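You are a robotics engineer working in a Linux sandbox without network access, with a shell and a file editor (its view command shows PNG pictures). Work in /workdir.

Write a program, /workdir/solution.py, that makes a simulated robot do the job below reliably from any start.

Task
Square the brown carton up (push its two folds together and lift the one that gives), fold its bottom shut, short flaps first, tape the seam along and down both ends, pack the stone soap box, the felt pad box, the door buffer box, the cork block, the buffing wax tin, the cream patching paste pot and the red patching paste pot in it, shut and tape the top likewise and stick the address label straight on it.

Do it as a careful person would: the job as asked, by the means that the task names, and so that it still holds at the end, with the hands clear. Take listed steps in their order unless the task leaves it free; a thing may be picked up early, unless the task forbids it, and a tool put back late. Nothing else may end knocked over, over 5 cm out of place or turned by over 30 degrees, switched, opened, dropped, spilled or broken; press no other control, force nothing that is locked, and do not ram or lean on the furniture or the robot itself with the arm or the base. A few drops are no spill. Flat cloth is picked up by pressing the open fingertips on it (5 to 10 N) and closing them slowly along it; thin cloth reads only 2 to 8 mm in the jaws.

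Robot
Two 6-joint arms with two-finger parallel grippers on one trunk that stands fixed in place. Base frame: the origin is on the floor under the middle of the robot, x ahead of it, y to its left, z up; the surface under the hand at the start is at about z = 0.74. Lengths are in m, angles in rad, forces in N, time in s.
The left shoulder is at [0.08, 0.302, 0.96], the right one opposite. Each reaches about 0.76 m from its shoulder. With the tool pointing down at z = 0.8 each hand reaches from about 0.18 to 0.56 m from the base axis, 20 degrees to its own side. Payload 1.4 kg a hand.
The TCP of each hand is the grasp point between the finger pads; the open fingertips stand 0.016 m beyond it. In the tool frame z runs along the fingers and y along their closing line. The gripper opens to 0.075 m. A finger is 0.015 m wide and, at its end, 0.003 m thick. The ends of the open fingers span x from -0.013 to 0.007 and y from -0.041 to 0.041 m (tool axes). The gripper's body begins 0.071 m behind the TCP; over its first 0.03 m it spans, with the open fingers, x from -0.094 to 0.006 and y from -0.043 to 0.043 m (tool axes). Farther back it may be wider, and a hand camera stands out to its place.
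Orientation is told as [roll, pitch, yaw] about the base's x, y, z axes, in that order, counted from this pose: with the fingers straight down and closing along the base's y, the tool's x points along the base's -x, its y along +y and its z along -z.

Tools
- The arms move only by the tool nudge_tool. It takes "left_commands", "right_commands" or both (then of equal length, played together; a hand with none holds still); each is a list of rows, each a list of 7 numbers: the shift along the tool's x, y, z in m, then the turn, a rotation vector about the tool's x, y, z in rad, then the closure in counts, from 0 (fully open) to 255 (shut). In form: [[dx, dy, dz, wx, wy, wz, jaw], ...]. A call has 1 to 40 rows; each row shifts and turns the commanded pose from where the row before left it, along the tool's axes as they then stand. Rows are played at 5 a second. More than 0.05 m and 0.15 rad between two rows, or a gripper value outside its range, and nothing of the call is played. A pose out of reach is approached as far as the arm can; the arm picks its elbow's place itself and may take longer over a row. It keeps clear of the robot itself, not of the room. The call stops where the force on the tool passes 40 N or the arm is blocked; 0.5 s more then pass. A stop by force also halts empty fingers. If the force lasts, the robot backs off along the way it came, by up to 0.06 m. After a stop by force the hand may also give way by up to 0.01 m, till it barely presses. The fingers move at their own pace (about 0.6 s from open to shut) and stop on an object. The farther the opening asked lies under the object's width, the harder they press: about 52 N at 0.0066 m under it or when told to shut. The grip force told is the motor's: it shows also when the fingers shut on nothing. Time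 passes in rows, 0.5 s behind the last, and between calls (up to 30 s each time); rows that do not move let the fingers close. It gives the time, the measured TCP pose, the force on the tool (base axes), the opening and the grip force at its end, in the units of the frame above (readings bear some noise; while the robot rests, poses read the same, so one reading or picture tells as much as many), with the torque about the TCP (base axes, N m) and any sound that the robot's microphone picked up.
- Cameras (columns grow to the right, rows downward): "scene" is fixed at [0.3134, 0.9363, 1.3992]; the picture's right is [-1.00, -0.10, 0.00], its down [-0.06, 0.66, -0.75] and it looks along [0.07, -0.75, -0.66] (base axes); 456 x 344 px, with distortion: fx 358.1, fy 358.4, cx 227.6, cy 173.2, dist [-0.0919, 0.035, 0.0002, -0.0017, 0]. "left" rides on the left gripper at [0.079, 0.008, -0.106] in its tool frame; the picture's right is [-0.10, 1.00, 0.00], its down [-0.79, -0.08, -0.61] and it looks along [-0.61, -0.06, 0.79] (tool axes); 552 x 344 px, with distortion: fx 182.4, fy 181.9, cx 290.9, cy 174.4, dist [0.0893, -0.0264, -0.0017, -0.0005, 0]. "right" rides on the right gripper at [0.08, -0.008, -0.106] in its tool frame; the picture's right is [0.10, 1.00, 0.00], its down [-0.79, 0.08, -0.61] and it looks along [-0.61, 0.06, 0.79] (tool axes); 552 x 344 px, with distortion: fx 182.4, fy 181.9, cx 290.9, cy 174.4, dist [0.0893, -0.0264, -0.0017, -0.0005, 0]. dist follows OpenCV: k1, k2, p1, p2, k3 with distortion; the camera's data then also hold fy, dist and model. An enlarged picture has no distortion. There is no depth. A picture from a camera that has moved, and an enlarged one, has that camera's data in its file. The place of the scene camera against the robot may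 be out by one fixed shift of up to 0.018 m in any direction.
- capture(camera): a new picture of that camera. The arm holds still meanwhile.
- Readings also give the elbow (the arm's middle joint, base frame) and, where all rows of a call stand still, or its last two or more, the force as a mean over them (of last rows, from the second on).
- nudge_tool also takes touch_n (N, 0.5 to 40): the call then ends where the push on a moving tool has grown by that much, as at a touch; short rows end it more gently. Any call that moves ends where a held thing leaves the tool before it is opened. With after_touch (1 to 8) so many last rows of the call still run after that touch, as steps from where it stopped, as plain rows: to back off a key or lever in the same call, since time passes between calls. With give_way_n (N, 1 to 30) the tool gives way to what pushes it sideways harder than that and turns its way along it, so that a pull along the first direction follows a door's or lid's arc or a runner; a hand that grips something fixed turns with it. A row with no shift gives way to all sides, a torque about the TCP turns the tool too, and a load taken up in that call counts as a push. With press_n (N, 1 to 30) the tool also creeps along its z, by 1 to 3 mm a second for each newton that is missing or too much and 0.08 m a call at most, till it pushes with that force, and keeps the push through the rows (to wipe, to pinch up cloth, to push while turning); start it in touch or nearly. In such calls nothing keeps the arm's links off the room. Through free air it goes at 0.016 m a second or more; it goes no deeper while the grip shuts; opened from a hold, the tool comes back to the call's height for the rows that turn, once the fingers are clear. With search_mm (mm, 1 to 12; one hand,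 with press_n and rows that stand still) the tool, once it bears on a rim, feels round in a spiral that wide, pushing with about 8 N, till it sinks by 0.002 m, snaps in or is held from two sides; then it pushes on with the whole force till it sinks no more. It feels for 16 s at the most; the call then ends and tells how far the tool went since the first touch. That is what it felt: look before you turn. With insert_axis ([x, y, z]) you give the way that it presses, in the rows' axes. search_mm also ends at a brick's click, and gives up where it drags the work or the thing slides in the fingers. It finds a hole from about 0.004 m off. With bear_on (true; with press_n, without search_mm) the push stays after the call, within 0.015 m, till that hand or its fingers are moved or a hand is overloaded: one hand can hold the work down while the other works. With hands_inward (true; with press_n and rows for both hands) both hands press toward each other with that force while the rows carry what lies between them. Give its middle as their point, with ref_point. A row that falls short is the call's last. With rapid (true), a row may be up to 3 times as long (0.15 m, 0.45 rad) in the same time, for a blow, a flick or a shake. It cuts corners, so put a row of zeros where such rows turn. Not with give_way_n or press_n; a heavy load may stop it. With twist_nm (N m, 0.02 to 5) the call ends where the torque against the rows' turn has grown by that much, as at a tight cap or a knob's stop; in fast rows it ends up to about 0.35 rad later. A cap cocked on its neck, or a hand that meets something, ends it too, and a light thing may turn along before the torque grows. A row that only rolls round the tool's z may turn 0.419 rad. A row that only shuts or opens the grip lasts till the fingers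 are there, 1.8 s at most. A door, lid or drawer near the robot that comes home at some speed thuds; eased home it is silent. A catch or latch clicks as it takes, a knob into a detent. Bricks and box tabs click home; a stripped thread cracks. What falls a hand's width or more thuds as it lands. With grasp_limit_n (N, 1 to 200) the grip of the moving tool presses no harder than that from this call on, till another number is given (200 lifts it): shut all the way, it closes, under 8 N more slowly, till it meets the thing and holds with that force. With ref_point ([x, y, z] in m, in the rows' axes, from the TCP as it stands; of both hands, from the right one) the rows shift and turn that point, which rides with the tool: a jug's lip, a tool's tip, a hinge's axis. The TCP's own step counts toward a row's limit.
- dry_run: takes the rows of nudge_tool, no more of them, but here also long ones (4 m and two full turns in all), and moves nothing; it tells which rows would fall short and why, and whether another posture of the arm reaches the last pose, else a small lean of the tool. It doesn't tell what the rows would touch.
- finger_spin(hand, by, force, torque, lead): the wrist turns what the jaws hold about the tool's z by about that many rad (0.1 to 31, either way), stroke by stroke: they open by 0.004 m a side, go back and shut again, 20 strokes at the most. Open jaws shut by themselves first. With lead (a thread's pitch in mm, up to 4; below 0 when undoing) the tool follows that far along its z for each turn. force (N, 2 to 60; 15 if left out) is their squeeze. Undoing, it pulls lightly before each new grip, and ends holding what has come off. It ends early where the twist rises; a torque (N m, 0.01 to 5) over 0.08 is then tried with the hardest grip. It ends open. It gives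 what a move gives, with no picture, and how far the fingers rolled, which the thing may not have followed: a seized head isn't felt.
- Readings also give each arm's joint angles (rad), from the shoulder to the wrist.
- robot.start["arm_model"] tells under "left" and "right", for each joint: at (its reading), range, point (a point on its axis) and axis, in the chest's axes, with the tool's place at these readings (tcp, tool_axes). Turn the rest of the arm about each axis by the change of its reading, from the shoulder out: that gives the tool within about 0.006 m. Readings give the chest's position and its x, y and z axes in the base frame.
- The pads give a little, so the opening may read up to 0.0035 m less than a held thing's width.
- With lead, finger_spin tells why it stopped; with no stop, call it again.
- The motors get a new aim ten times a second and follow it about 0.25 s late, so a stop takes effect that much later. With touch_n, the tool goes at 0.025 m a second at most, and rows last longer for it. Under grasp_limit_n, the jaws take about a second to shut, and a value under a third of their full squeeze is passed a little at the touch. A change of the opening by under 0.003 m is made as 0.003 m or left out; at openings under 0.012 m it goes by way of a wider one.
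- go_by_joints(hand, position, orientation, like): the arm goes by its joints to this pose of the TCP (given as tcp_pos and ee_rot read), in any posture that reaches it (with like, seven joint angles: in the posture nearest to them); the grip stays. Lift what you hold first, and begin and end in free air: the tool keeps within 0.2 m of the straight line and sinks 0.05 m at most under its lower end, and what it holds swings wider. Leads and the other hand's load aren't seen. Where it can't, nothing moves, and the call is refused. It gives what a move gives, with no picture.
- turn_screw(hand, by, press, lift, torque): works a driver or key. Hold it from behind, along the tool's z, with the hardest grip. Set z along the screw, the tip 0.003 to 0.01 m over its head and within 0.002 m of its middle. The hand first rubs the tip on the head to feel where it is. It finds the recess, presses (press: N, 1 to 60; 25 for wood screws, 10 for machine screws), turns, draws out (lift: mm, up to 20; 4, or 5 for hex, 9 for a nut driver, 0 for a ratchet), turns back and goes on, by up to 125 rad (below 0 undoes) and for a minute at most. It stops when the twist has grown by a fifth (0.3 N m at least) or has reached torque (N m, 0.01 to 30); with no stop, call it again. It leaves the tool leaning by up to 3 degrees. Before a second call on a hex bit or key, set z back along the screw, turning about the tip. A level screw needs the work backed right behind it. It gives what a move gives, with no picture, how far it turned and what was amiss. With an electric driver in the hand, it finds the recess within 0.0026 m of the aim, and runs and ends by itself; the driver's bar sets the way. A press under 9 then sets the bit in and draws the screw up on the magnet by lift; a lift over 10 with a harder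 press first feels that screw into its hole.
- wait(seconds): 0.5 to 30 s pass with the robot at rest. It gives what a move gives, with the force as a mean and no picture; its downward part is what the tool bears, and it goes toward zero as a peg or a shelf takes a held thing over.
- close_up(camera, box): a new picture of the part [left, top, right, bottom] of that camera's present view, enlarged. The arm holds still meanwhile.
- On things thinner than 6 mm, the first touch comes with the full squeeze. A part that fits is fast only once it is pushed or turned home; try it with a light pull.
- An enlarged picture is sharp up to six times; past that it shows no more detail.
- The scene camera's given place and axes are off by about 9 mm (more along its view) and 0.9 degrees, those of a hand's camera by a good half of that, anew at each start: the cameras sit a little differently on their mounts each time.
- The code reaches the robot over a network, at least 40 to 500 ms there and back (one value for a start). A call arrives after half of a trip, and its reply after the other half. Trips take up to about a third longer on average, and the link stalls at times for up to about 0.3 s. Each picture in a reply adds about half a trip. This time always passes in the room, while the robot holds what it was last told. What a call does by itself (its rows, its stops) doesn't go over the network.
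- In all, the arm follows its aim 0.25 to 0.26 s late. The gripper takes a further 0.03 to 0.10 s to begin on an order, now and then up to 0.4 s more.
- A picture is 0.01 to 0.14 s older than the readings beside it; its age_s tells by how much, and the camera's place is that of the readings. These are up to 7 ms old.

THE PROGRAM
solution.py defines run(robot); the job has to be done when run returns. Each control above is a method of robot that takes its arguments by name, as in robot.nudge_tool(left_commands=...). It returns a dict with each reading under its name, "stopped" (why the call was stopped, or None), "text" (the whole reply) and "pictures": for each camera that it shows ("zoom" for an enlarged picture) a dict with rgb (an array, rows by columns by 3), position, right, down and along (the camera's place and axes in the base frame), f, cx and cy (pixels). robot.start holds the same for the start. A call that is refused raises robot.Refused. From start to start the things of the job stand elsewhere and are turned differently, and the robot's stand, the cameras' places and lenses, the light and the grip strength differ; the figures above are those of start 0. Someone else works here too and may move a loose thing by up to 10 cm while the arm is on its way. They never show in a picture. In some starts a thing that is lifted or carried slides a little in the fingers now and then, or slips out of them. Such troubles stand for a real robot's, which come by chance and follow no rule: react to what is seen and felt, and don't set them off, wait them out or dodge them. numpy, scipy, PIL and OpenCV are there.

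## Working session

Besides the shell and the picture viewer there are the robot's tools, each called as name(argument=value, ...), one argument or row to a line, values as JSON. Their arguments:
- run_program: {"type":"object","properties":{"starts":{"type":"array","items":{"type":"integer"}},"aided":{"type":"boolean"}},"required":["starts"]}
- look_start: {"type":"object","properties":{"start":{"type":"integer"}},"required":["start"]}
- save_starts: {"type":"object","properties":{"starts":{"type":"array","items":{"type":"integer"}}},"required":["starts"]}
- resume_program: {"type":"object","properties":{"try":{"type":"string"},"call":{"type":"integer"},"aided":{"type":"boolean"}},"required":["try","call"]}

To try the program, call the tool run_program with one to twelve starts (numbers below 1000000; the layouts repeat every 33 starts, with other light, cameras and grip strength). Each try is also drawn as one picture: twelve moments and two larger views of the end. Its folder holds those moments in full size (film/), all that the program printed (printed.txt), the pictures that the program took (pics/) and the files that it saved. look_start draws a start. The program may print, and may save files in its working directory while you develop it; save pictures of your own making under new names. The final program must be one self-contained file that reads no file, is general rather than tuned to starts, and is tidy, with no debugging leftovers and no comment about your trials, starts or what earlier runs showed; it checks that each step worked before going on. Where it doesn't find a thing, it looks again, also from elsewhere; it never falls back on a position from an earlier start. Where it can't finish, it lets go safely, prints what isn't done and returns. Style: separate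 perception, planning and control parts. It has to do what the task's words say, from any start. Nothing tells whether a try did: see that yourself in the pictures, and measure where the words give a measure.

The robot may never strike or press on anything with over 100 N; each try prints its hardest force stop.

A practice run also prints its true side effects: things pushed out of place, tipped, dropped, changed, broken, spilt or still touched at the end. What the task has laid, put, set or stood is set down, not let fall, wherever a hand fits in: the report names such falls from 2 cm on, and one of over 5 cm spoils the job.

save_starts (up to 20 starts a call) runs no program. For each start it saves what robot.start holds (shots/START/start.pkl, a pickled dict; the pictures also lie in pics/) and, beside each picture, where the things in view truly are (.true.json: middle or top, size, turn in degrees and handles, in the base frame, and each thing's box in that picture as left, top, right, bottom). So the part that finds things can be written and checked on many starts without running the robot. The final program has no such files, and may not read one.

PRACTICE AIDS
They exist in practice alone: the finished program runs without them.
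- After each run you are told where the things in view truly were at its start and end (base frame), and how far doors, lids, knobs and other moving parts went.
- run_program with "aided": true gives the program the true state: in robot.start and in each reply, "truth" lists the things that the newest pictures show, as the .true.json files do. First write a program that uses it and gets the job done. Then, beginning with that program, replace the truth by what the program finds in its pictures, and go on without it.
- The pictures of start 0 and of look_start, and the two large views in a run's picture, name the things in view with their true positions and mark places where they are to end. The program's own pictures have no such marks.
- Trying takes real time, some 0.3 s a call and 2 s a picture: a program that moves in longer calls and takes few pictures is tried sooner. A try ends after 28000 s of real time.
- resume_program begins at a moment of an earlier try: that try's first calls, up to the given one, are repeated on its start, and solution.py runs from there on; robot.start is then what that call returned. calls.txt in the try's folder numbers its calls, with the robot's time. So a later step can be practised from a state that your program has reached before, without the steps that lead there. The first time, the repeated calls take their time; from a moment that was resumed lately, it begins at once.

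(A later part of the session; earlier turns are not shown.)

```bash
cd /workdir; cat src/60_job.py
```

```text
# ======================================================================================================================
# The job
# ======================================================================================================================

class Hold:
    """What a hand holds, balls that cover it, and how it was taken: its place, the hand's pose and its opening."""

    def __init__(self, thing, hull, place, pose, opening):
        self.thing, self.hull, self.place, self.pose, self.opening = thing, hull, place, pose, opening


class Hands:
    """The single moves of the job. Each raises Stopped where the robot is halted."""

    def __init__(self, rig):
        self.rig = rig
        self.blocks = {}      # what stands on the bench
        self.held = {}        # the Hold of each hand that has one

    def travel(self, hand, pose, opening=None):
        """A path through free air to this pose, round the things on the bench."""
        path = self.rig.path(hand)
        hull = hand_hull(max(path.opening, opening or 0, self.rig.width(hand)))
        if hand in self.held:
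            hull = np.vstack([hull, self.held[hand].hull])
        for via in clear_way(hand, path.pose, pose, hull, [TRUNK, *self.blocks.values()]):
            path.swing(via, opening=opening, push=ZERO)
        return path

    def go(self, opening=None, **poses):
        """Through free air to these poses, starting anew where the way is cut short."""
        for tries_left in (2, 1, 0):
            try:
                return self.rig.play(*[self.travel(hand, pose, opening) for hand, pose in poses.items()])
            except Stopped as stop:
                if isinstance(stop, Dropped) or not tries_left:
                    raise

    def emptied(self, hand):
        self.rig.arms[hand].carried, self.rig.arms[hand].push_point = [], TIP
        return self.held.pop(hand, None)

    def set_down(self, hand, pose):
        """Set what a hand holds down with the hand at this pose, and let go of it."""
        rig = self.rig
        self.go(**{hand: hover(hand, pose)})
        rig.settle(hand, tolerance=0.003)
        rig.play(rig.path(hand).line(pose, step=0.008))
        opening = self.emptied(hand).opening
        rig.play(rig.path(hand).hold(2).hold(3, opening=opening).line(hover(hand, hover(hand, pose)), step=0.02))

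    def back_off(self):
        """After a stop: ease all pushes, let go of the carton, and draw the hands back from it."""
        rig = self.rig
        for hand in HANDS:
            path = rig.path(hand)
            pinching = hand not in self.held and path.opening < rig.width(hand) - 0.001
            path.hold(3, push=ZERO, opening=0.04 if pinching else None)
            if path.pose[0][2] < 1.0:
                path.line(within_reach(hand, shifted(backed(path.pose, 0.03), Z * 0.03)), step=0.012)
            try:
                rig.play(path, grasp_limit_n=FULL_GRIP)
            except Stopped:
                continue

    def drag_flat(self, start, end):
        rig = self.rig
        paths = []
        for hand in HANDS:
            way = drag_way(hand, start, end)
            path = rig.path(hand).line(shifted(way[0], Z * 0.012)).line(way[0], rows=2).hold(2, push=-Z * 5)
            for pose in way[1:]:
                path.line(pose, rows=1 + int(norm(end.centre - start.centre) / 0.1))
            paths.append(path.hold().hold(push=ZERO).by(Z * 0.06))
        rig.play(*paths)

    def push_folds(self, flat, rise):
        """Push the folds together and lift the right one half way. Returns its poses by angle, or None if it didn't give."""
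        rig = self.rig
        stop = with_point(flat.at(FLAT_HALF + 0.008, 0, BENCH), facing(flat.yaw, 0, -35), TIP + Y * 0.003)
        beside = shifted(fold_way(flat, -FOLD_HEIGHT)(2), -flat.left * 0.014)

        def span():
            return norm(rig.tip('left') - rig.tip('right'))

        rig.play(self.travel('left', shifted(stop, Z * 0.04), 0).line(stop, rows=4).hold(2, push=-Z * 3),
                 self.travel('right', shifted(beside, Z * 0.04), FOLD_OPENING).line(beside, rows=4).hold(2, push=-Z * 5))
        at_fold = fold_way(flat.moved(0.012), np.clip(rig.miss('right')[2], -0.006, 0.004) + 0.002 + rise)
        rig.play(rig.path('right').hold(push=ZERO).line(shifted(at_fold(2), -flat.left * 0.024), rows=2)
                 .by(flat.left * 0.004, rows=2))
        rig.settle('right', tolerance=0.001)
        rig.play(rig.path('right').line(shifted(at_fold(2), flat.left * 0.014), rows=8))
        rig.play(rig.path('left').hold(3, push=-Z * 2 - flat.left * 7),
                 rig.path('right').line(at_fold(2), rows=3, push=flat.left * 7))
        flat_span, gave = span(), False
        if rig.miss('right') @ flat.left < 0.009:
            left, right = rig.path('left'), rig.path('right')
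            for angle, squeeze in ((2, 14), (2, 21), (3, 28), (4, 30), (6, 30), (8, 28), (10, 24), (12, 20), (14, 17),
                                   (17, 14), (21, 11), (25, 9), (30, 8), (35, 7), (40, 7), (45, 7)):
                left.hold(push=-Z * 2 - flat.left * squeeze)
                right.through([at_fold(angle)], push=flat.left * squeeze - Z * np.interp(angle, [10, 40], [0, 2]))
            rig.play(left, right)
            gave = 0.014 < flat_span - span() < 0.04
        if gave:
            return at_fold
        rig.play(rig.path('left').hold(8, push=ZERO).by(flat.left * 0.01 + Z * 0.04),
                 rig.path('right').line(shifted(at_fold(4), -flat.left * 0.005), rows=8, push=ZERO).by(-flat.left * 0.02)
                 .by(Z * 0.04))
        return None

    def raise_walls(self, flat, at_fold):
        """Go on from half way until the walls stand, take the left hand away and set them."""
        rig = self.rig
        left, right = rig.path('left'), rig.path('right')
        for angle in range(50, 95, 5):
            squeeze = np.interp(angle, [45, 60, 90], [6, 4, 2.5])
            left.hold(push=-Z * 2 - flat.left * squeeze)
            right.through([at_fold(angle)], push=flat.left * squeeze - Z * np.interp(angle, [40, 80], [2, 6]))
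        rig.play(left, right)
        rig.play(rig.path('left').by(flat.left * 0.015 + Z * 0.01, rows=3, push=ZERO).by(flat.left * 0.06 + Z * 0.14))
        self.set_walls(flat, at_fold, 90)

    def set_walls(self, flat, at_fold, first):
        """Hold the walls past square until their creases have set."""
        rig = self.rig
        rig.play(rig.path('right').through([at_fold(angle) for angle in np.arange(first + 5, OVERBEND + 3, 4.8)], push=-Z * 4))
        rig.wait(15)
        right = rig.path('right').through([at_fold(angle) for angle in np.linspace(OVERBEND, 100, 8)], push=-Z * 2)
        rig.play(right.hold(2, push=ZERO).by(Z * 0.03 - flat.left * 0.02, step=0.012))

    def clamp(self, steps):
        """Take the carton by its end walls between the fingertips of both hands, and move it through the steps."""
        rig = self.rig
        ways = clamp_ways(steps)
        outward = {hand: steps[0][0].left * SIDE[hand] for hand in HANDS}
        self.go(0, **{hand: within_reach(hand, shifted(ways[hand][0], outward[hand] * 0.03 + Z * 0.05)) for hand in HANDS})
        rig.play(*[rig.path(hand).line(shifted(ways[hand][0], outward[hand] * 0.015)) for hand in HANDS])
        rig.settle(*HANDS)
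        rig.play(*[rig.path(hand).line(ways[hand][0], rows=3).hold(4, push=-outward[hand] * SQUEEZE) for hand in HANDS])
        paths = {hand: rig.path(hand) for hand in HANDS}
        for left, right in zip(ways['left'][1:], ways['right'][1:]):
            inward = unit(right[0] + right[1] @ TIP - left[0] - left[1] @ TIP) * SQUEEZE
            paths['left'].through([left], push=inward)
            paths['right'].through([right], push=-inward)
        for hand, path in paths.items():
            path.hold(2).hold(3, push=ZERO).by(steps[-1][0].left * SIDE[hand] * 0.018, rows=3)
            path.line(within_reach(hand, shifted(path.pose, Z * 0.06 + steps[-1][0].left * SIDE[hand] * 0.007)))
        rig.play(*paths.values())

    def fold_pair(self, carton, short, peak, seconds):
        """Both hands bend two opposite flaps together, so that their pushes cancel, and hold them to set the creases.

        Of long flaps that rest unevenly, only the one that is behind is bent."""
        rig = self.rig
        rests = [carton.angles[name] for name in (SHORT_FLAPS if short else LONG_FLAPS)]
        flaps = {hand: Flap(hand, carton.place, RIM[carton.end], short, min(rests) if peak > 0 else max(rests), peak) for hand in HANDS}
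        if not short and np.ptp(rests) > 12:
            behind, ahead = (HANDS[i] for i in np.argsort(rests))
            flaps[ahead] = Brace(ahead, carton.place, RIM[carton.end], flaps[behind])
        first = {hand: shifted(flap.touch(0)[0], flap.outward * flap.sense * 0.018) for hand, flap in flaps.items()}
        self.go(0, **{hand: shifted(first[hand], Z * 0.045) for hand in HANDS})
        rig.play(*[rig.path(hand).line(first[hand]) for hand in HANDS])
        rig.settle(*HANDS)
        rig.play(*[rig.path(hand).line(flaps[hand].touch(0)[0], rows=3) for hand in HANDS])
        self.bend(flaps, 28 if short else 15, 6 if peak > 120 else 10)
        rig.wait(seconds)
        back = np.linspace(0, 70 if peak > 120 else 45, 10)[1:]
        rig.play(*[self.along(hand, flap, np.maximum(flap.aimed - back, 0), np.linspace(0.6, 0, 9) ** 2).by(Z * 0.06)
                   for hand, flap in flaps.items()])

    def along(self, hand, flap, turns, shares):
        """The hand's path with its flap through these turns, with these shares of the push that bends it."""
        path = self.rig.path(hand)
        for turn, share in zip(turns, shares):
            pose, push = flap.touch(turn)
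            path.through([pose], push=push * share)
        return path

    def bend(self, flaps, lead, slack):
        """Turn flaps to their peak, never aiming more than lead ahead of the slower one.

        The arms are much softer than the creases are even, so each push is adjusted to how far its flap has come."""
        last = min(flap.full_turn for flap in flaps.values())
        aimed, target, progress = 0, 20, []
        for _ in range(20):
            turns = np.linspace(aimed, target, int(abs(target - aimed) / 5) + 2)[1:]
            self.rig.play(*[self.along(hand, flap, turns, np.ones(len(turns))) for hand, flap in flaps.items()])
            aimed, reached = target, {}
            for hand, flap in flaps.items():
                flap.aimed = aimed
                reached[hand] = flap.turn_at(self.rig.tip(hand))
            behind = min(reached.values())
            progress.append(behind)
            if (aimed == last and behind > last - slack) or (len(progress) > 5 and behind < progress[-6] + 3):
                return
            for hand, flap in flaps.items():
                flap.effort = np.clip(flap.effort + 0.012 * (aimed - reached[hand]), 0.5, 1.7)
            target = np.clip(behind + (15 if behind < 45 else lead), aimed, last)

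    def tug(self, way):
        rig = self.rig
        self.go(0, left=way[0])
        rig.settle('left')
        path = rig.path('left').line(way[1], rows=4).hold(4, push=-Z * 5).line(way[2], step=0.006)
        rig.play(path.hold(2).hold(3, push=ZERO).by(Z * 0.04, rows=3))

    def lift_good(self, grasp, found):
        """From just over it. Returns whether the good is in the hand."""
        rig = self.rig
        pose = shifted(grasp.taking(found.place), -Z * found.rise)
        rig.play(rig.path('left').line(hover('left', pose), step=0.012).line(pose, step=0.012))
        rig.settle('left', tolerance=0.003)
        rig.play(rig.path('left').hold(6, opening=0), grasp_limit_n=30)
        if abs(rig.width('left') - grasp.span) > 0.007:
            rig.play(rig.path('left').hold(3, opening=OPEN).line(hover('left', pose), step=0.012))
            return False
        self.held['left'] = Hold(grasp.good, grasp.hull(), found.place, pose, min(OPEN, grasp.span + 0.02))
        rig.arms['left'].carried = [(Z * GOOD_WEIGHT, TIP)]
        rig.play(rig.path('left').line(hover('left', hover('left', pose)), rows=5))
        return True

    def put_in(self, grasp, carton):
        rig = self.rig
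        way = SLOTS[grasp.good].way(carton, grasp)
        self.go(left=way[0])
        rig.play(rig.path('left').line(way[1], step=0.02))
        rig.settle('left')
        path = rig.path('left')
        for pose in way[2:]:
            path.line(pose, step=0.01, turn=0.06)
        rig.play(path.hold(2))
        self.emptied('left')
        path = rig.path('left').hold(3, opening=grasp.span + 0.009).line(backed(way[-1], 0.02), rows=3)
        for pose in way[-3::-1]:
            path.line(pose, step=0.02)
        rig.play(path)

    def lift_gun(self, gun, to_work):
        """From over it. Returns whether the gun is in the hand."""
        rig = self.rig
        pose = handle_pose(gun, to_work)
        rig.play(rig.path('right').line(shifted(pose, Z * 0.045)))
        rig.settle('right')
        rig.play(rig.path('right').line(pose, step=0.015).hold(3, opening=0), grasp_limit_n=FULL_GRIP)
        if abs(rig.width('right') - 0.022) > 0.005:
            rig.play(rig.path('right').hold(3, opening=GUN_OPENING).by(Z * 0.09))
            return False
        self.held['right'] = Hold('gun', gun_hull(to_work), gun, pose, GUN_OPENING)
        rig.arms['right'].carried = [(Z * GUN_WEIGHT, on_gun(-0.01, 0, to_work))]
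        rig.play(rig.path('right').by(Z * 0.04, rows=5))
        return True

    def run_tape(self, carton, top):
        """With the gun in hand: up the right wall, along the seam and down the left wall.

        The tape only sticks where the roller bears on it, so the left hand holds the flaps down and the carton still."""
        rig = self.rig
        end = HALF_LENGTH + CARD / 2 + ROLLER
        rig.arms['right'].push_point = on_gun(*ROLLER_AT)

        def roll(*stations):
            """Through stations (along, height over the top, tilt, push along, push down). Returns where the roller is."""
            path = rig.path('right')
            for along, height, tilt, push, down in stations:
                path.line(roller_pose(carton, along, top + height, tilt), step=0.008, turn=0.06,
                          push=carton.left * push - Z * down)
            rig.play(path)
            position, axes = rig.pose('right')
            roller = position + axes @ on_gun(*ROLLER_AT)
            return (roller - carton.centre) @ carton.left, roller[2] - top

        self.go(right=roller_pose(carton, -0.2, top + 0.035, 5))
        rig.play(self.travel('left', seam_pose(carton, 0.07, top + 0.07), 0.05),
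                 self.travel('right', roller_pose(carton, -end - 0.03, top - TAIL, 0)))
        rig.settle(*HANDS)
        rig.play(rig.path('left').line(seam_pose(carton, 0.07, top + 0.04)).line(seam_pose(carton, 0.07, top), rows=8, push=-Z * 14))
        wall, _ = roll((-end, -TAIL, 0, 0, 0), (-end, -TAIL, 0, 3, 0), (-end, -TAIL, 0, 6, 0))
        wall, _ = roll((wall, -0.014, 0, 6, 0), (wall, -0.008, 0, 3, 0), (wall, -0.004, 0, 0.5, 0))
        _, level = roll((wall, 0.014, 0, 0, 0), (wall + 0.02, 0.015, 0, 0, 0), (wall + 0.02, ROLLER, 0, 0, 4),
                        (wall + 0.022, ROLLER, 0, 0.5, 8))
        _, level = roll((wall + 0.05, level, 0, 1, 9), (-0.03, level, 0, 1, 10))
        steady = steady_pose(carton, top)
        rig.play(rig.path('left').hold(3, push=ZERO).line(backed(rig.arms['left'].goal, 0.04), opening=0)
                 .swing(shifted(steady, Z * 0.04)).line(steady, rows=4).hold(5, push=-Z * 20))
        wall += 2 * end
        _, level = roll((0.03, level, -18, 0.5, 9), (wall - 0.035, level, FAR_TILT, 0.5, 8))
        roll((wall - 0.016, level, FAR_TILT, 0, 6.5))
        roll((wall - 0.016, level, FAR_TILT, 0, 2), (wall - 0.016, level, FAR_TILT, 0, 0), (wall, level - 0.002, FAR_TILT, 0, 0),
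             (wall + 0.002, level - 0.02, FAR_TILT, 0, 1))
        wall, _ = roll((wall, level - 0.02, FAR_TILT, -3, 1), (wall, level - 0.02, FAR_TILT, -6, 1))
        roll((wall, level - ROLLER - TAIL, FAR_TILT, -6, 1))
        roll((wall, level - ROLLER - TAIL, FAR_TILT, -2, 0), (wall + 0.01, level - ROLLER - TAIL, FAR_TILT, 0, 0))
        rig.play(rig.path('right').line(roller_pose(carton, wall + 0.01, top + 0.05, -15), step=0.015)
                 .line(roller_pose(carton, 0, top + 0.08, 0)))
        rig.play(rig.path('left').hold(3, push=ZERO).by(Z * 0.03).line(backed(shifted(steady, Z * 0.03), 0.06)),
                 rig.path('right').line(roller_pose(carton, -0.15, top + 0.09, 5)))

    def peel_label(self, label, way):
        rig = self.rig
        self.go(LABEL_OPENING, right=way[0])
        rig.settle('right')
        rig.play(rig.path('right').line(way[1], step=0.01))
        rig.settle('right')
        rig.play(rig.path('right').hold(6, opening=0), grasp_limit_n=20)
        self.held['right'] = Hold('label', np.array([[0, 0, 0.06, 0.04], [0, 0, 0.1, 0.04]]), label, way[1], LABEL_OPENING)
        rig.play(rig.path('right').line(way[2], rows=6).line(way[3], rows=8).line(way[4], rows=8))

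    def press_label(self, carton, *alongs):
        """The left hand's fingertips press the label on at one place after another, and stay at the last."""
        path = self.rig.path('left')
        for along in alongs:
            if path.push.any():
                path.hold(2, push=ZERO).by(Z * 0.008, rows=2)
            path.line(rub_pose(carton, along, 0.008, 20), rows=2).line(rub_pose(carton, along, 0, 20), rows=2).hold(3, push=-Z * 8)
        self.rig.play(path)

    def lay_label(self, carton, way):
        """The right hand lays the label down; the left one presses it on and holds it while the right one lets go."""
        rig = self.rig
        rig.play(self.travel('right', way[0]), self.travel('left', rub_pose(carton, 0.11, 0.08, 20), LABEL_OPENING))
        rig.settle(*HANDS)
        try:
            rig.play(rig.path('right').line(way[1], rows=5).through(way[2:]))
            self.press_label(carton, 0.045, 0.022, 0, 0.02)
        finally:
            self.emptied('right')
            path = rig.path('right').hold(3, opening=0.014).by(Z * 0.005, rows=2).by(Z * 0.004 - carton.left * 0.04, rows=8)
            rig.play(path.line(within_reach('right', shifted(path.pose, (Z - carton.left) * 0.05))), grasp_limit_n=FULL_GRIP)

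    def rub_label(self, carton):
        rig = self.rig
        self.go(LABEL_OPENING, left=rub_pose(carton, 0.02, 0.025, 20), right=ASIDE['right'])
        self.press_label(carton, -0.012, -0.03, -0.048)
        path = rig.path('left').hold(2, push=ZERO).by(Z * 0.008, rows=2)
        path.line(rub_pose(carton, -0.052, 0.008, 55)).by(-Z * 0.008, rows=2).hold(2, push=-Z * 7)
        rig.play(path.line(rub_pose(carton, 0.052, 0, 55), step=0.005).hold(2, push=ZERO).by(Z * 0.06))
```

```bash
cd /workdir; cat src/50_planning.py
```

```text
# ======================================================================================================================
# Planning
# ======================================================================================================================

# Postures for the first look round, (x, y, z, pitch, roll, spin) for the left and the right hand.
SURVEY = [
    ((0.36, 0.33, 0.98, 20, 0, 0), (0.36, -0.33, 0.98, 20, 0, 0)),
    ((0.42, 0.13, 0.89, 21, 7, 61), (0.35, -0.28, 0.93, 34, -7, 105)),
    ((0.35, 0.47, 1.0, 26, -8, 129), (0.36, -0.09, 0.9, 26, 3, 117)),
    ((0.44, 0.36, 0.93, 51, -18, 70), (0.45, -0.05, 0.89, 9, -5, 138)),
    ((0.43, 0.44, 0.97, 1, 23, -1), (0.47, 0.01, 0.99, 27, 23, 94)),
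    ((0.35, 0.35, 0.96, 11, 42, -56), (0.41, -0.04, 0.92, 14, 30, 107)),
    ((0.49, 0.49, 1.02, 24, -3, -75), (0.52, 0.0, 0.9, 22, 2, 129)),
    ((0.33, 0.33, 0.95, 16, -25, -84), (0.33, -0.04, 0.95, 37, -5, 110)),
    ((0.4, -0.04, 0.98, 13, -23, 16), (0.37, -0.49, 0.99, 15, 9, 33)),
    ((0.33, 0.08, 0.99, 44, 14, -100), (0.42, -0.38, 1.02, 18, 26, -83)),
    ((0.38, 0.09, 0.93, 8, -23, -123), (0.43, -0.47, 0.92, 27, 24, -132)),
    ((0.48, -0.1, 0.99, 18, -36, -143), (0.39, -0.43, 0.92, 44, 12, -124)),
    ((0.53, 0.17, 1.0, 24, 0, 0), (0.53, -0.2, 1.0, 24, 0, 0)),
    ((0.52, 0.45, 1.0, 25, 0, 0), (0.51, -0.47, 1.0, 25, 0, 0)),
]
LOOKOUTS = [{hand: (np.array([x, y * SIDE[hand], z]), facing(-yaw * SIDE[hand], pitch)) for hand in HANDS}    # facing the carton
            for x, y, z, yaw, pitch in ((0.29, 0.2, 1.03, 52, 38), (0.37, 0.27, 1.03, 72, 40), (0.28, 0.13, 1.1, 35, 30))]
REST = LOOKOUTS[0]
ASIDE = {hand: (np.array([0.36, 0.33 * SIDE[hand], 1.03]), facing(0, 35)) for hand in HANDS}
SEARCH_POINTS = (0.45, 0.42), (0.66, 0.45), (0.66, 0.12), (0.42, 0.08), (0.3, 0.4), (0.5, -0.15)      # for the left hand
PAD, HOLD_DEPTH = np.array([-0.003, 0, 0.006]), 0.009      # the middle of the fingers' hold, and how far under a good's top
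FOLD_OPENING, GUN_OPENING, LABEL_OPENING = 0.022, 0.065, 0.04
FOLD_HEIGHT = CARD + END_WALL * sind(2)
OVERBEND, SQUEEZE = 138, 8
LABEL_ACROSS = -0.032             # the label's middle from the seam
FAR_TILT = -49                    # the gun's tilt that keeps its blade off the wall that the tape ends on

# For a quarter turn of the carton, by its open end and whether it lies: where the fingertips hold it so that it comes to
# hang the right way up, as (far, up) from its place before the turn and after it.
ROLLS = {('bottom', True): ((-0.039, 0.072), (-0.006, 0.165)), ('bottom', False): ((-0.057, 0.108), (-0.018, 0.135)),
         ('top', True): ((-0.041, 0.07), (-0.008, 0.095))}


class Stations:
    """Where the carton stands for each step: in reach of both arms, between the bench's edge and the leaflet."""

    def __init__(self, bench, front):
        edge = bench.centre[0]
        out, back = np.clip(edge - 0.3, 0, 0.03), np.clip(0.61 - front, 0, 0.03)
        self.flat = Place((0.46 - back, -0.015), 0)
        self.fold = Place((0.42 + out, 0), 14)
        self.tape = Place((0.445 + out / 3 - back / 3, -0.03), 52)
        self.long_flaps = {'top': self.tape, 'bottom': Place(self.tape.centre, 49)}      # bending them turns an empty carton
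        self.pack = Place((0.425 + out, 0.03), 25)
        self.lying = self.pack.moved(0, 0.025)
        self.labels = [Place((0.44 + out / 3, 0.07), yaw) for yaw in (5, -15)]
        self.room = Block(Place((0.45, 0.005), 0), 0.24, 0.3, RIM['top'] + FLAP)
        spots = [at_height((x, y), BENCH) for x in np.arange(0.36, 0.62, 0.02) for y in np.arange(0.26, 0.64, 0.02)]
        self.spots = sorted((spot for spot in spots if bench.inside(spot) > 0.05), key=lambda spot: norm(spot[:2] - (0.42, 0.36)))


def ease(hand, pose):
    """How far a pose is from the arm's limits, or its camera from the robot and the bench; under zero it can't be had."""
    camera = pose[0] + pose[1] @ CAMERA_CUBE
    room = min(TRUNK.distances(camera) - 0.03, SHOULDERS[hand].distances(camera) - 0.03, camera[2] - BENCH - 0.022)
    return min(reach_margin(hand, pose), 10 * room)


def easiest(hand, ways, enough=0.15):
    """The first of these ways (lists of poses) that the arm follows with ease, or else the one it follows best."""
    best, most = None, -np.inf
    for way in ways:
        margin = min(ease(hand, pose) for pose in way)
        if margin > most:
            best, most = way, margin
        if margin > enough:
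            break
    return best


def clearances(hand, pose, hull, blocks):
    """How far the arm is from the bench and from each block."""
    middles, radii = arm_balls(hand, pose, hull)
    return np.array([(middles[:, 2] - BENCH - radii).min()] + [(block.distances(middles) - radii).min() for block in blocks])


def homeward(hand, point):
    return unit(at_height(shoulder_of(hand) - point, 0))


def within_reach(hand, pose):
    """This pose or, where the arm can't take it, one that is turned a little or drawn toward the shoulder."""
    position, axes = pose
    for _ in range(50):
        q = solve_arm(hand, (position, axes))[0]
        reached, axes = chain(hand, np.clip(q, LIMITS[:, 0] + 0.12, LIMITS[:, 1] - 0.12))[2]
        if q[2] < 0.55:
            position = position + homeward(hand, position) * 0.005
        elif norm(reached - position) < 0.002:
            break
    return reached, axes


def clear_way(hand, start, goal, hull, blocks):
    """Poses to swing through, the goal last, so that the arm and what it holds pass the blocks."""
    wanted = np.minimum(0.02, np.minimum(clearances(hand, start, hull, blocks), clearances(hand, goal, hull, blocks))) - 0.003
    inward = homeward(hand, (start[0] + goal[0]) / 2)
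    detours = [Z * up + inward * back + cross(Z, inward) * side for up in (0, 0.04, 0.08, 0.13, 0.2, 0.27)
               for back in (0, 0.05, 0.11) for side in (0, 0.08, -0.08)]
    best, most = None, -np.inf
    for detour in sorted(detours, key=norm):
        lifted = [within_reach(hand, shifted(end, detour)) for end in (start, goal)]
        for way in ([lifted[0], goal], [lifted[1], goal], [*lifted, goal]) if detour.any() else ([goal],):
            room = np.inf
            for pose in (pose for a, b in zip([start] + way, way) for pose in swing_poses(hand, a, b, 0.025, 0.135)):
                room = min(room, (clearances(hand, pose, hull, blocks) - wanted).min())
                if room <= most:
                    break
            if room > most:
                best, most = way, room
            if most >= 0:
                return best
    return best


def backed(pose, by):
    return pose[0] - pose[1][:, 2] * by, pose[1]


def drag_way(hand, start, end):
    """Shut fingertips on the flat carton, from one place of it to another."""
    along = 0.135 if hand == 'left' else -0.095
    places = [start.toward(end, part) for part in np.linspace(0, 1, 8)]
    return easiest(hand, ([with_point(place.at(along, 0, FLAT_TOP), facing(place.yaw, pitch, -roll * SIDE[hand]))
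                           for place in places] for pitch in (0, -10, 10, 20, 30) for roll in (15, 25)))


def fold_way(flat, rise):
    """The right hand's pose for each angle of the end walls: one fingertip at the right fold, one over the top."""
    def pose(angle, pitch):
        fold = flat.at(END_WALL * (1 - cosd(angle)) - FLAT_HALF, 0, BENCH + CARD + END_WALL * sind(angle) + rise)
        axes = facing(flat.yaw, np.interp(angle, [30, 100], [0, pitch]), np.interp(angle, [20, 70], [28, 14]))
        return with_point(fold - Z * np.interp(angle, [2, 30], [0, 0.002]), axes, TIP - Y * FOLD_OPENING / 2)

    pitches = (0, 10, 20, 30, 40)
    margins = [min(reach_margin('right', pose(angle, pitch)) for angle in (60, 90, 120, 145)) for pitch in pitches]
    pitch = pitches[int(np.argmax(np.minimum(margins, 0.2)))]
    return lambda angle: pose(angle, pitch)


def clamp_ways(steps):
    """Both hands' ways to carry the carton clamped by its end walls; each step is a place and a height between them.

    Only a corner of each hand's shut fingertips touches, so that the carton swings freely on them."""
    def pose(hand, place, height, pitch, lean, spin):
        inward, ahead = -SIDE[hand] * place.left, place.far * cosd(pitch) + Z * sind(pitch)
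        axes = pointing(place.far * sind(pitch) - Z * cosd(pitch) + inward * tand(lean), inward * tand(spin) - ahead)
        point = place.at(SIDE[hand] * (HALF_LENGTH + CARD / 2 + FINGER_END[1]), 0, BENCH + height)
        return with_point(point, axes, TIP + X * FINGER_END[0])

    def way(hand, *slant):
        return easiest(hand, ([pose(hand, *step, pitch, *slant) for step in steps] for pitch in (15, 25, 5, 35, -5, 45, 55, 62)), 0.2)

    return {hand: easiest(hand, (way(hand, *slant) for slant in ((28, 18), (28, 12), (24, 10), (20, 7))), 0.01) for hand in HANDS}


def carry_steps(start, first, end, last, top):
    """Up from the first height to the top one, across, and down to the last."""
    across = 2 + int(max(norm(end.centre - start.centre) / 0.012, abs(wrap(end.yaw - start.yaw)) / 4))
    return ([(start, height) for height in np.arange(first, top, 0.008)] +
            [(start.toward(end, part), top) for part in np.linspace(0, 1, across)] +
            [(end, height) for height in (top, top, *np.arange(top, last - 0.002, -0.005))])


def slide_steps(carton, end):
    """Bottom up, the carton hangs by its walls' upper edges. Top up, it is held low and the arms only ease its weight."""
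    height = RIM[carton.end] - BENCH - (0.017 if carton.end == 'bottom' else 0.04)
    return carry_steps(carton.place, height, end, height, height + 0.02)


def roll_steps(carton, end):
    (far, first), (far_after, last) = ROLLS[carton.end, carton.lying]
    return carry_steps(carton.place.moved(0, far), first, end.moved(0, far_after), last, np.hypot(first, last) + 0.02)


class Flap:
    """How one hand's shut fingertips turn a flap, inward (sense 1) or outward, from the angle that it rests at to a peak.

    The left hand takes the left short flap and the far long one. Each hand reaches in from its own side with its camera
    outward: that way it fits between the long flaps."""

    def __init__(self, hand, carton, rim, short, rest, peak):
        self.short, self.rest, self.sense, self.full_turn = short, rest, np.sign(peak - rest), abs(peak - rest)
        self.aimed, self.effort = 0.0, 1.0
        self.end, self.aside = carton.left * SIDE[hand], carton.far
        if short:
            self.outward, self.hinge = self.end, carton.at(HALF_LENGTH * SIDE[hand], 0.02, rim - SHORT_DROP)
        else:
            self.outward, self.hinge = carton.far * SIDE[hand], carton.at(0, HALF_WIDTH * SIDE[hand], rim)
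            if hand == 'right':
                self.end, self.aside = -carton.far, -carton.left

    def touch(self, turn):
        """The hand's pose on the flap turned that far, and the push that usually bends it on from there."""
        angle = self.rest + self.sense * turn
        lean, skew = (np.interp(angle, [90, 150], [38, 24]), 18) if self.short else (57, -12)
        axes = pointing(-Z - self.end * tand(lean) + self.aside * tand(skew), self.end)
        up, out = Z * cosd(angle) - self.outward * sind(angle), self.outward * cosd(angle) + Z * sind(angle)
        again = self.rest * self.sense > 15                  # a crease that has been bent that way before is springy for longer
        radius = np.interp(angle, [30, 150], [0.06, 0.054]) if self.short else 0.055 if again else 0.06
        point, face, lever = self.hinge + up * radius, out * self.sense, radius
        if self.sense * angle < 0 and self.sense > 0:
            point, face, lever = self.hinge + up * FLAP - Z * (FLAP - radius), self.outward, radius * cosd(angle / 2)
        elif self.sense < 0:
            point = point + face * (FLAP - radius) * tand(max(0, lean + angle))
        corner = np.clip(-0.02 * face @ axes, -FINGER_END, FINGER_END)
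        shares = ([0, 38], [0, 0.9]) if again else ([0, 10, 22, 35, 70, 150], [0, 0.7, 1, 1, 0.82, 0.66])
        moment = np.interp(turn, *shares) * (0.29 if self.short else 0.45)
        slant = 0 if self.short else np.interp(angle, [20, 50], [0, 0.15])      # keeps the fingertips from sliding to the hinge
        return with_point(point + face * CARD / 2, axes, TIP + corner), (up * slant - face) * moment / lever * self.effort

    def turn_at(self, tip):
        """How far the flap is turned, from where the fingertips have got to."""
        position, axes = self.touch(self.aimed)[0]
        there, meant = (np.degrees(np.arctan2((self.hinge - point) @ self.outward, point[2] - self.hinge[2]))
                        for point in (tip, position + axes @ TIP))
        return self.aimed + self.sense * wrap(there - meant)


class Brace(Flap):
    """While one long flap is turned alone, the other hand pushes back on the opposite wall, lest the carton slide."""

    def __init__(self, hand, carton, rim, flap):
        super().__init__(hand, carton, rim, False, 0, flap.full_turn)
        self.flap = flap

    def touch(self, turn):
        return shifted(super().touch(0)[0], -Z * 0.07), -self.outward * 0.8 * max(0, self.flap.touch(turn)[1] @ self.outward)

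    def turn_at(self, tip):
        return self.aimed


class Grasp:
    """The left hand on a good. The good squares itself to the jaws as they shut, so that roll and askew don't last.

    turn is from the good's length to the hand's heading, and shift is along that from its middle to the fingers."""

    def __init__(self, good, turn, pitch, shift, roll=0.0, askew=0.0):
        self.good, self.turn, self.pitch, self.shift, self.roll, self.askew = good, turn, pitch, shift, roll, askew
        self.span = good.length if turn % 180 == 90 else good.width
        self.spare = (good.length + good.width - self.span - self.span * tand(abs(askew))) / 2 - abs(shift)      # to its end
        self.opening = min(OPEN, self.span / cosd(askew) + 0.014 * tand(abs(askew)) + 0.02)

    def taking(self, place):
        point = at_height(place.centre + heading(place.yaw + self.turn) * self.shift, BENCH + self.good.height - HOLD_DEPTH)
        return with_point(point, facing(place.yaw + self.turn + self.askew, self.pitch, self.roll), PAD)

    def corners(self):
        """The held good's outline at its foot and its top, in tool axes."""
        place = Place(ZERO, 0)
        position, axes = Grasp(self.good, self.turn, self.pitch, self.shift).taking(place)
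        return (np.vstack([self.good.outline(place, BENCH + z) for z in (0, self.good.height)]) - position) @ axes

    def hull(self):
        corners = self.corners()[::6 if self.good.round else 1]
        return np.column_stack([corners + 0.2 * (corners.mean(0) - corners), np.full(len(corners), 0.01)])

    def setting(self, point, yaw, pitch, roll=0.0):
        """The hand's pose that has the good over a point, and its lowest edge level with it."""
        axes = facing(yaw, pitch, roll)
        position = with_point(point + heading(yaw) * self.shift, axes, PAD)[0]
        return at_height(position, point[2] - (self.corners() @ axes[2]).min()), axes


class Slot:
    """Where a good goes in the open carton, and how the hand has to lean to fit in there."""

    def __init__(self, along, across, floor, pitch, roll, shift=0.0, on=None):
        self.along, self.across, self.floor, self.pitch, self.roll, self.shift = along, across, floor, pitch, roll, shift
        self.on = on

    def place(self, carton):
        return Place(carton.at(self.along, self.across + 0.017 * sind(self.roll)), carton.yaw - 90)

    def way(self, carton, grasp):
        """From over the flaps into the carton, sideways over the other goods, and straight down to the slot."""
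        def pose(part, z, pitch):
            return grasp.setting(carton.at(self.along * (0.6 + 0.4 * part), self.across * (0.5 + 0.5 * part), z),
                                 carton.yaw - 90, pitch, self.roll * (0.5 + 0.5 * part))

        return [easiest('left', ([pose(0, RIM['top'] + FLAP + 0.015, pitch)] for pitch in max(self.pitch, 5) + np.arange(0, 30, 5)))[0],
                pose(0.1, self.floor + 0.075, np.clip(self.pitch, 0, 28)), pose(0.9, self.floor + 0.038, self.pitch),
                pose(1, self.floor + 0.006, self.pitch), pose(1, self.floor, self.pitch)]


# The ends hold only low things: the short flaps swing far down into them as they are folded.
SLOTS = {SOAP: Slot(-0.067, -0.035, BENCH + 0.007, 27, -15, -0.009), CORK: Slot(-0.07, 0.036, BENCH + 0.007, 30, 15, -0.01),
         FELT: Slot(0.018, -0.037, BENCH + 0.006, 6, -14, 0.009), TIN: Slot(0.002, 0.034, BENCH + 0.004, 5, 17),
         BUFFERS: Slot(0.071, 0.032, BENCH + 0.007, -9, 13, 0.012),
         CREAM_POT: Slot(0.01, -0.035, BENCH + 0.037, 12, -14, on=FELT), RED_POT: Slot(0.001, 0.033, BENCH + 0.034, 12, 14, on=TIN)}


def hover(hand, pose):
    """A little over a pose, and nearer where the arm wouldn't reach that."""
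    return easiest(hand, ([shifted(pose, Z * 0.035 + homeward(hand, pose[0]) * back)] for back in (0, 0.006, 0.012, 0.018)), 0.06)[0]


def fits(pose, opening, blocks, leeway=0.0):
    """Whether the left hand can come down to this pose between the blocks."""
    if ease('left', pose) < (0.02 if pose[1][2, 2] > -0.7 else 0.08) - 10 * leeway:
        return False
    middles, radii = arm_balls('left', pose, hand_hull(opening))
    return all((block.distances(middles) - radii).min() > 0.001 - leeway for block in blocks)


def find_grasp(good, place, blocks, to_pack):
    """The plainest grasp that fits: one that suits the good's slot, or else any that lifts it. None if there is none."""
    slot, radial = SLOTS[good], bearing(place.centre - shoulder_of('left'))
    if to_pack:
        leans = [(slot.pitch + off, slot.shift, abs(off) / 8) for off in (0, 6, 12, 17, -6, -12)]
    else:
        leans = [(pitch, shift, abs(pitch - 15) / 20 - shift * 60) for pitch in range(0, 54, 4)
                 for shift in (0, -0.15 * good.length, -0.3 * good.length)[:3 - 2 * good.round]]
    if good.round:
        turns = [(radial - place.yaw + off, 0, abs(off) / 90) for off in range(-105, 120, 15)]
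    else:
        turns = [(turn, askew, abs(askew) / 12 + abs(wrap(place.yaw + turn - radial)) / 180 + (turn % 180) / 60)
                 for turn in range(0, 360, 180 if to_pack or good.length > 0.065 else 90)
                 for askew in ((0, 15, -15, 30, -30) if turn % 180 == 0 else (0,))
                 if abs(wrap(place.yaw + turn + askew - radial)) < 115]
    choices = sorted((lean[2] + turn[2] + abs(roll) / 8, turn[0], *lean[:2], roll, turn[1])
                     for lean in leans for turn in turns for roll in ((0, 8, -8) if to_pack else (0, 8, -8, 16, -16)))
    for _, *choice in choices:
        grasp = Grasp(good, *choice)
        if (to_pack or grasp.spare > 0.006) and fits(grasp.taking(place), grasp.opening, blocks):
            return grasp
    return None


def tug_way(good, place, blocks):
    """Shut fingertips on the top of a good that is too far off to be taken, and on toward the shoulder. None if they don't fit."""
    inward = homeward('left', place.centre)
    top = at_height(place.centre + inward * 0.005, BENCH + good.height)
    for pitch, spin in itertools.product(range(55, 80, 5), (90, -90)):
        pose = with_point(top, facing(bearing(-inward), pitch, 0, spin))
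        way = [shifted(pose, Z * 0.025 + inward * 0.005), pose, shifted(pose, inward * 0.06)]
        if all(fits(pose, 0, blocks, -0.003) and clearances('left', pose, hand_hull(0), [])[0] > 0.005 for pose in way):
            return way
    return None


def find_spot(grasp, spots, blocks, later_blocks, to_pack):
    """Where on the bench to set a held good down: its place and the hand's pose. None if no spot will do.

    With to_pack it has to be ready for its slot there, once the later blocks stand too."""
    good = grasp.good
    pitch = grasp.pitch - np.clip(grasp.pitch - SLOTS[good].pitch, -8, 8)
    for spot in spots:
        radial = bearing(spot - shoulder_of('left'))
        for off in (0, 35, -35, 70, -70):
            place = Place(spot, radial + off - grasp.turn)
            outline = np.vstack([good.outline(place, BENCH), spot])
            if any(block.level_distances(outline).min() < 0.022 for block in blocks + later_blocks):
                continue
            pose = grasp.setting(spot, radial + off, pitch)
            if fits(pose, grasp.span + 0.02, blocks) and (not to_pack or fits(
                    Grasp(good, 0 if grasp.turn % 180 == 90 else grasp.turn, SLOTS[good].pitch + 6, SLOTS[good].shift).taking(place),
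                    good.width + 0.02, blocks + later_blocks)):
                return place, pose
    return None


def handle_pose(gun, to_work):
    """The hand on the lying gun's handle: as it comes, or the other way round, as it has to be to work the gun."""
    grip = WORK_GRIP if to_work else CARRY_GRIP
    return gun.at(HANDLE_LEFT, grip, HANDLE_HEIGHT), facing(gun.yaw, 10 * to_work, 0, 180 * to_work)


def on_gun(left, far, to_work=True):
    """A point of the held gun's middle plane, in tool axes."""
    gun = Place(ZERO, 0)
    position, axes = handle_pose(gun, to_work)
    return axes.T @ (gun.at(left, far, GUN_HEIGHT) - position)


def gun_hull(to_work):
    balls = [(*point, 0.026) for point in circle(0.029)[::3]] + [(-0.045, 0.06, 0.022), (-0.057, 0.1, 0.02), (HANDLE_LEFT, -0.178, 0.014)]
    return np.array([(*on_gun(left, far, to_work), radius) for left, far, radius in balls])


def find_gun_spot(bench, blocks):
    """A place right of the work where the gun lies so that the hand can take it either way round. None if there is none."""
    outline = [*circle(ROLL)[::2], (-0.071, 0.118), (-0.048, 0.118), (-0.071, 0.06), (-0.045, -0.06), (-0.039, -0.12),
               (-0.015, -0.12), (-0.039, -0.19), (-0.015, -0.19)]
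    spots = [Place((x, y), yaw) for x in np.arange(0.26, 0.6, 0.015) for y in np.arange(-0.66, -0.34, 0.015) for yaw in range(20, 101, 10)]
    spots.sort(key=lambda spot: norm(spot.centre[:2] - (0.42, -0.42)) + abs(spot.yaw - 65) / 500)
    for room in (0.03, 0.02, 0.01):
        for spot in spots:
            points = np.array([spot.at(*point) for point in outline])
            if (points[:, 1].max() > -0.29 or bench.inside(spot.centre) < 0.03 + room or
                    min(block.level_distances(points).min() for block in blocks) < room):
                continue
            poses = [shifted(handle_pose(spot, to_work), Z * up) for to_work in (False, True) for up in (0, 0.09)]
            if all(ease('right', pose) > 7 * room and clearances('right', pose, hand_hull(GUN_OPENING), blocks).min() > 0.003
                   for pose in poses):
                return spot
    return None


def roller_pose(carton, along, z, tilt):
    """The hand with the gun's roller over the seam, and the gun tilted from straight down toward the carton's left."""
    ahead = -Z * cosd(tilt) + carton.left * sind(tilt)
    gun = np.column_stack([ahead, cross(ahead, carton.far), -carton.far])
    return with_point(carton.at(along, 0, z), gun @ handle_pose(Place(ZERO, 0), True)[1], on_gun(*ROLLER_AT))


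def seam_pose(carton, along, z):
    """The left hand's open fingertips on both long flaps."""
    def pose(lean):
        return with_point(carton.at(along, 0, z), pointing(-Z - carton.left * tand(lean), carton.left))

    return easiest('left', ([pose(lean)] for lean in (30, 25, 20, 15, 10, 0)))[0]


def steady_pose(carton, z):
    """The left hand's shut fingertips on the shut carton's far flap, with the arm low and out of the gun's way."""
    return easiest('left', ([with_point(carton.at(0.045, 0.051, z + 0.003), facing(yaw, 75, 0, 90))]
                            for yaw in (-90, -82, -75, -65)))[0]


def peel_way(label, tilt, skew):
    """The right hand's way to the label's free end, and on with it off the feeder.

    skew is how far the fingers are turned in the plane of the pinched end."""
    pose = with_point(label.at(0, 0.013 - LABEL_LENGTH / 2, FEEDER_TOP),
                      pointing(label.far * cosd(tilt) - Z * sind(tilt), label.left) @ about_y(rad(skew)))
    return [backed(pose, 0.045), pose] + [shifted(pose, (Z - label.far / 2) * up) for up in (0.02, 0.06, 0.12)]


def lay_way(carton, skew):
    """The right hand's way that sets the hanging label's end on the near top flap, and lays the rest down from there."""
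    axes, free = pointing(carton.left * cosd(32) - Z * sind(32), -carton.far) @ about_y(rad(skew)), LABEL_LENGTH - 0.012
    way = [with_point(carton.at(LABEL_LENGTH / 2 - free * cosd(angle), LABEL_ACROSS, RIM['top'] + CARD / 2 + free * sind(angle)), axes)
           for angle in np.linspace(43, 4, 13)]
    return [shifted(way[0], Z * 0.03)] + way


def label_plan(label, cartons):
    """Which of these places of the carton, and which tilt and skew, let the right hand both take the label and lay it."""
    def margin(carton, tilt, skew):
        return min(ease('right', pose) for pose in peel_way(label, tilt, skew) + lay_way(carton, skew))

    plans = [(carton, tilt, skew) for skew in (0, 15, -15, 30, -30) for carton in cartons for tilt in (40, 48, 55, 32, 62)]
    return max(plans, key=lambda plan: min(margin(*plan), 0.1))


def rub_pose(carton, along, up, lean):
    """The left hand's fingertips over the label."""
    return with_point(carton.at(along, LABEL_ACROSS, RIM['top'] + CARD / 2 + up), pointing(-Z - carton.left * tand(lean), carton.left))


def view_pose(point, axes, distance):
    """The hand's pose, with these axes, that has a point in the free middle of its camera's view."""
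    return with_point(point, axes, CAMERA + distance * np.array([-sind(10), 0, cosd(10)]))


def view_poses(hand, point, distance, pitch):
    """Poses from which the hand's camera sees a point from different sides."""
    radial = bearing(point - shoulder_of(hand))
    return [easiest(hand, ([within_reach(hand, view_pose(point, facing(radial + turn, pitch - steeper), distance))]
                           for steeper in (0, 12, 24, 36, 48)), 0.11)[0] for turn in (0, -40, 40)]


def end_view(carton):
    """The pose from which the right hand's camera sees the seam and the end wall that faces away from the robot."""
    return within_reach('right', with_point(carton.at(-HALF_LENGTH - 0.12, -0.22, BENCH + 0.27), facing(carton.yaw - 5, 38), CAMERA))
```

```bash
cd /workdir; ls runs/099_start73/v runs/099_start73/film; sed -n '128,150p' runs/099_start73/calls.txt | cut -c1-200
```

```text
runs/099_start73/film:
00_0s.png
01_19s.png
02_40s.png
03_60s.png
04_110s.png
05_129s.png
06_156s.png
07_183s.png
08_218s.png
09_259s.png
10_305s.png
11_349s.png

runs/099_start73/v:
052_r_still_th.pkl
052_r_still_th.png
062_r_still_th.pkl
062_r_still_th.png
067_l_still_th.pkl
067_l_still_th.png
078_l_still_th.pkl
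078_l_still_th.png
088_l_still_th.pkl
088_l_still_th.png
089_r_still_th.pkl
089_r_still_th.png
093_l_still_th.pkl
093_l_still_th.png
094_r_still_th.pkl
094_r_still_th.png
103_l_still_th.pkl
103_l_still_th.png
104_r_still_th.pkl
104_r_still_th.png
114_l_still_th.pkl
114_l_still_th.png
115_r_still_th.pkl
115_r_still_th.png
124_l_still_th.pkl
124_l_still_th.png
125_r_still_th.pkl
125_r_still_th.png
129_l_still_th.pkl
129_l_still_th.png
130_r_still_th.pkl
130_r_still_th.png
144_lz_see_cart.pkl
144_lz_see_cart.png
145_rz_see_cart.pkl
145_rz_see_cart.png
147_lz_see_cart.pkl
147_lz_see_cart.png
148_rz_see_cart.pkl
148_rz_see_cart.png
150_lz_see_cart.pkl
150_lz_see_cart.png
151_rz_see_cart.pkl
151_rz_see_cart.png
152_s_run.pkl
152_s_run.png
fit_145_1.pk
fit_145_2.pk
fit_148_3.pk
fit_148_4.pk
fit_151_5.pk
fit_151_6.pk
128 262.0 s nudge_tool
129 262.3 s capture
130 262.8 s capture
131 267.3 s nudge_tool
132 269.3 s nudge_tool
133 270.6 s nudge_tool
134 271.8 s nudge_tool
135 274.4 s nudge_tool
136 276.1 s nudge_tool
137 280.3 s nudge_tool
138 283.1 s nudge_tool
139 286.0 s nudge_tool
140 289.0 s nudge_tool
141 304.8 s wait
142 308.6 s nudge_tool
143 311.5 s nudge_tool
144 311.8 s close_up
145 312.3 s close_up
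146 322.9 s nudge_tool
147 323.2 s close_up
148 323.7 s close_up
149 333.2 s nudge_tool
150 333.5 s close_up
```

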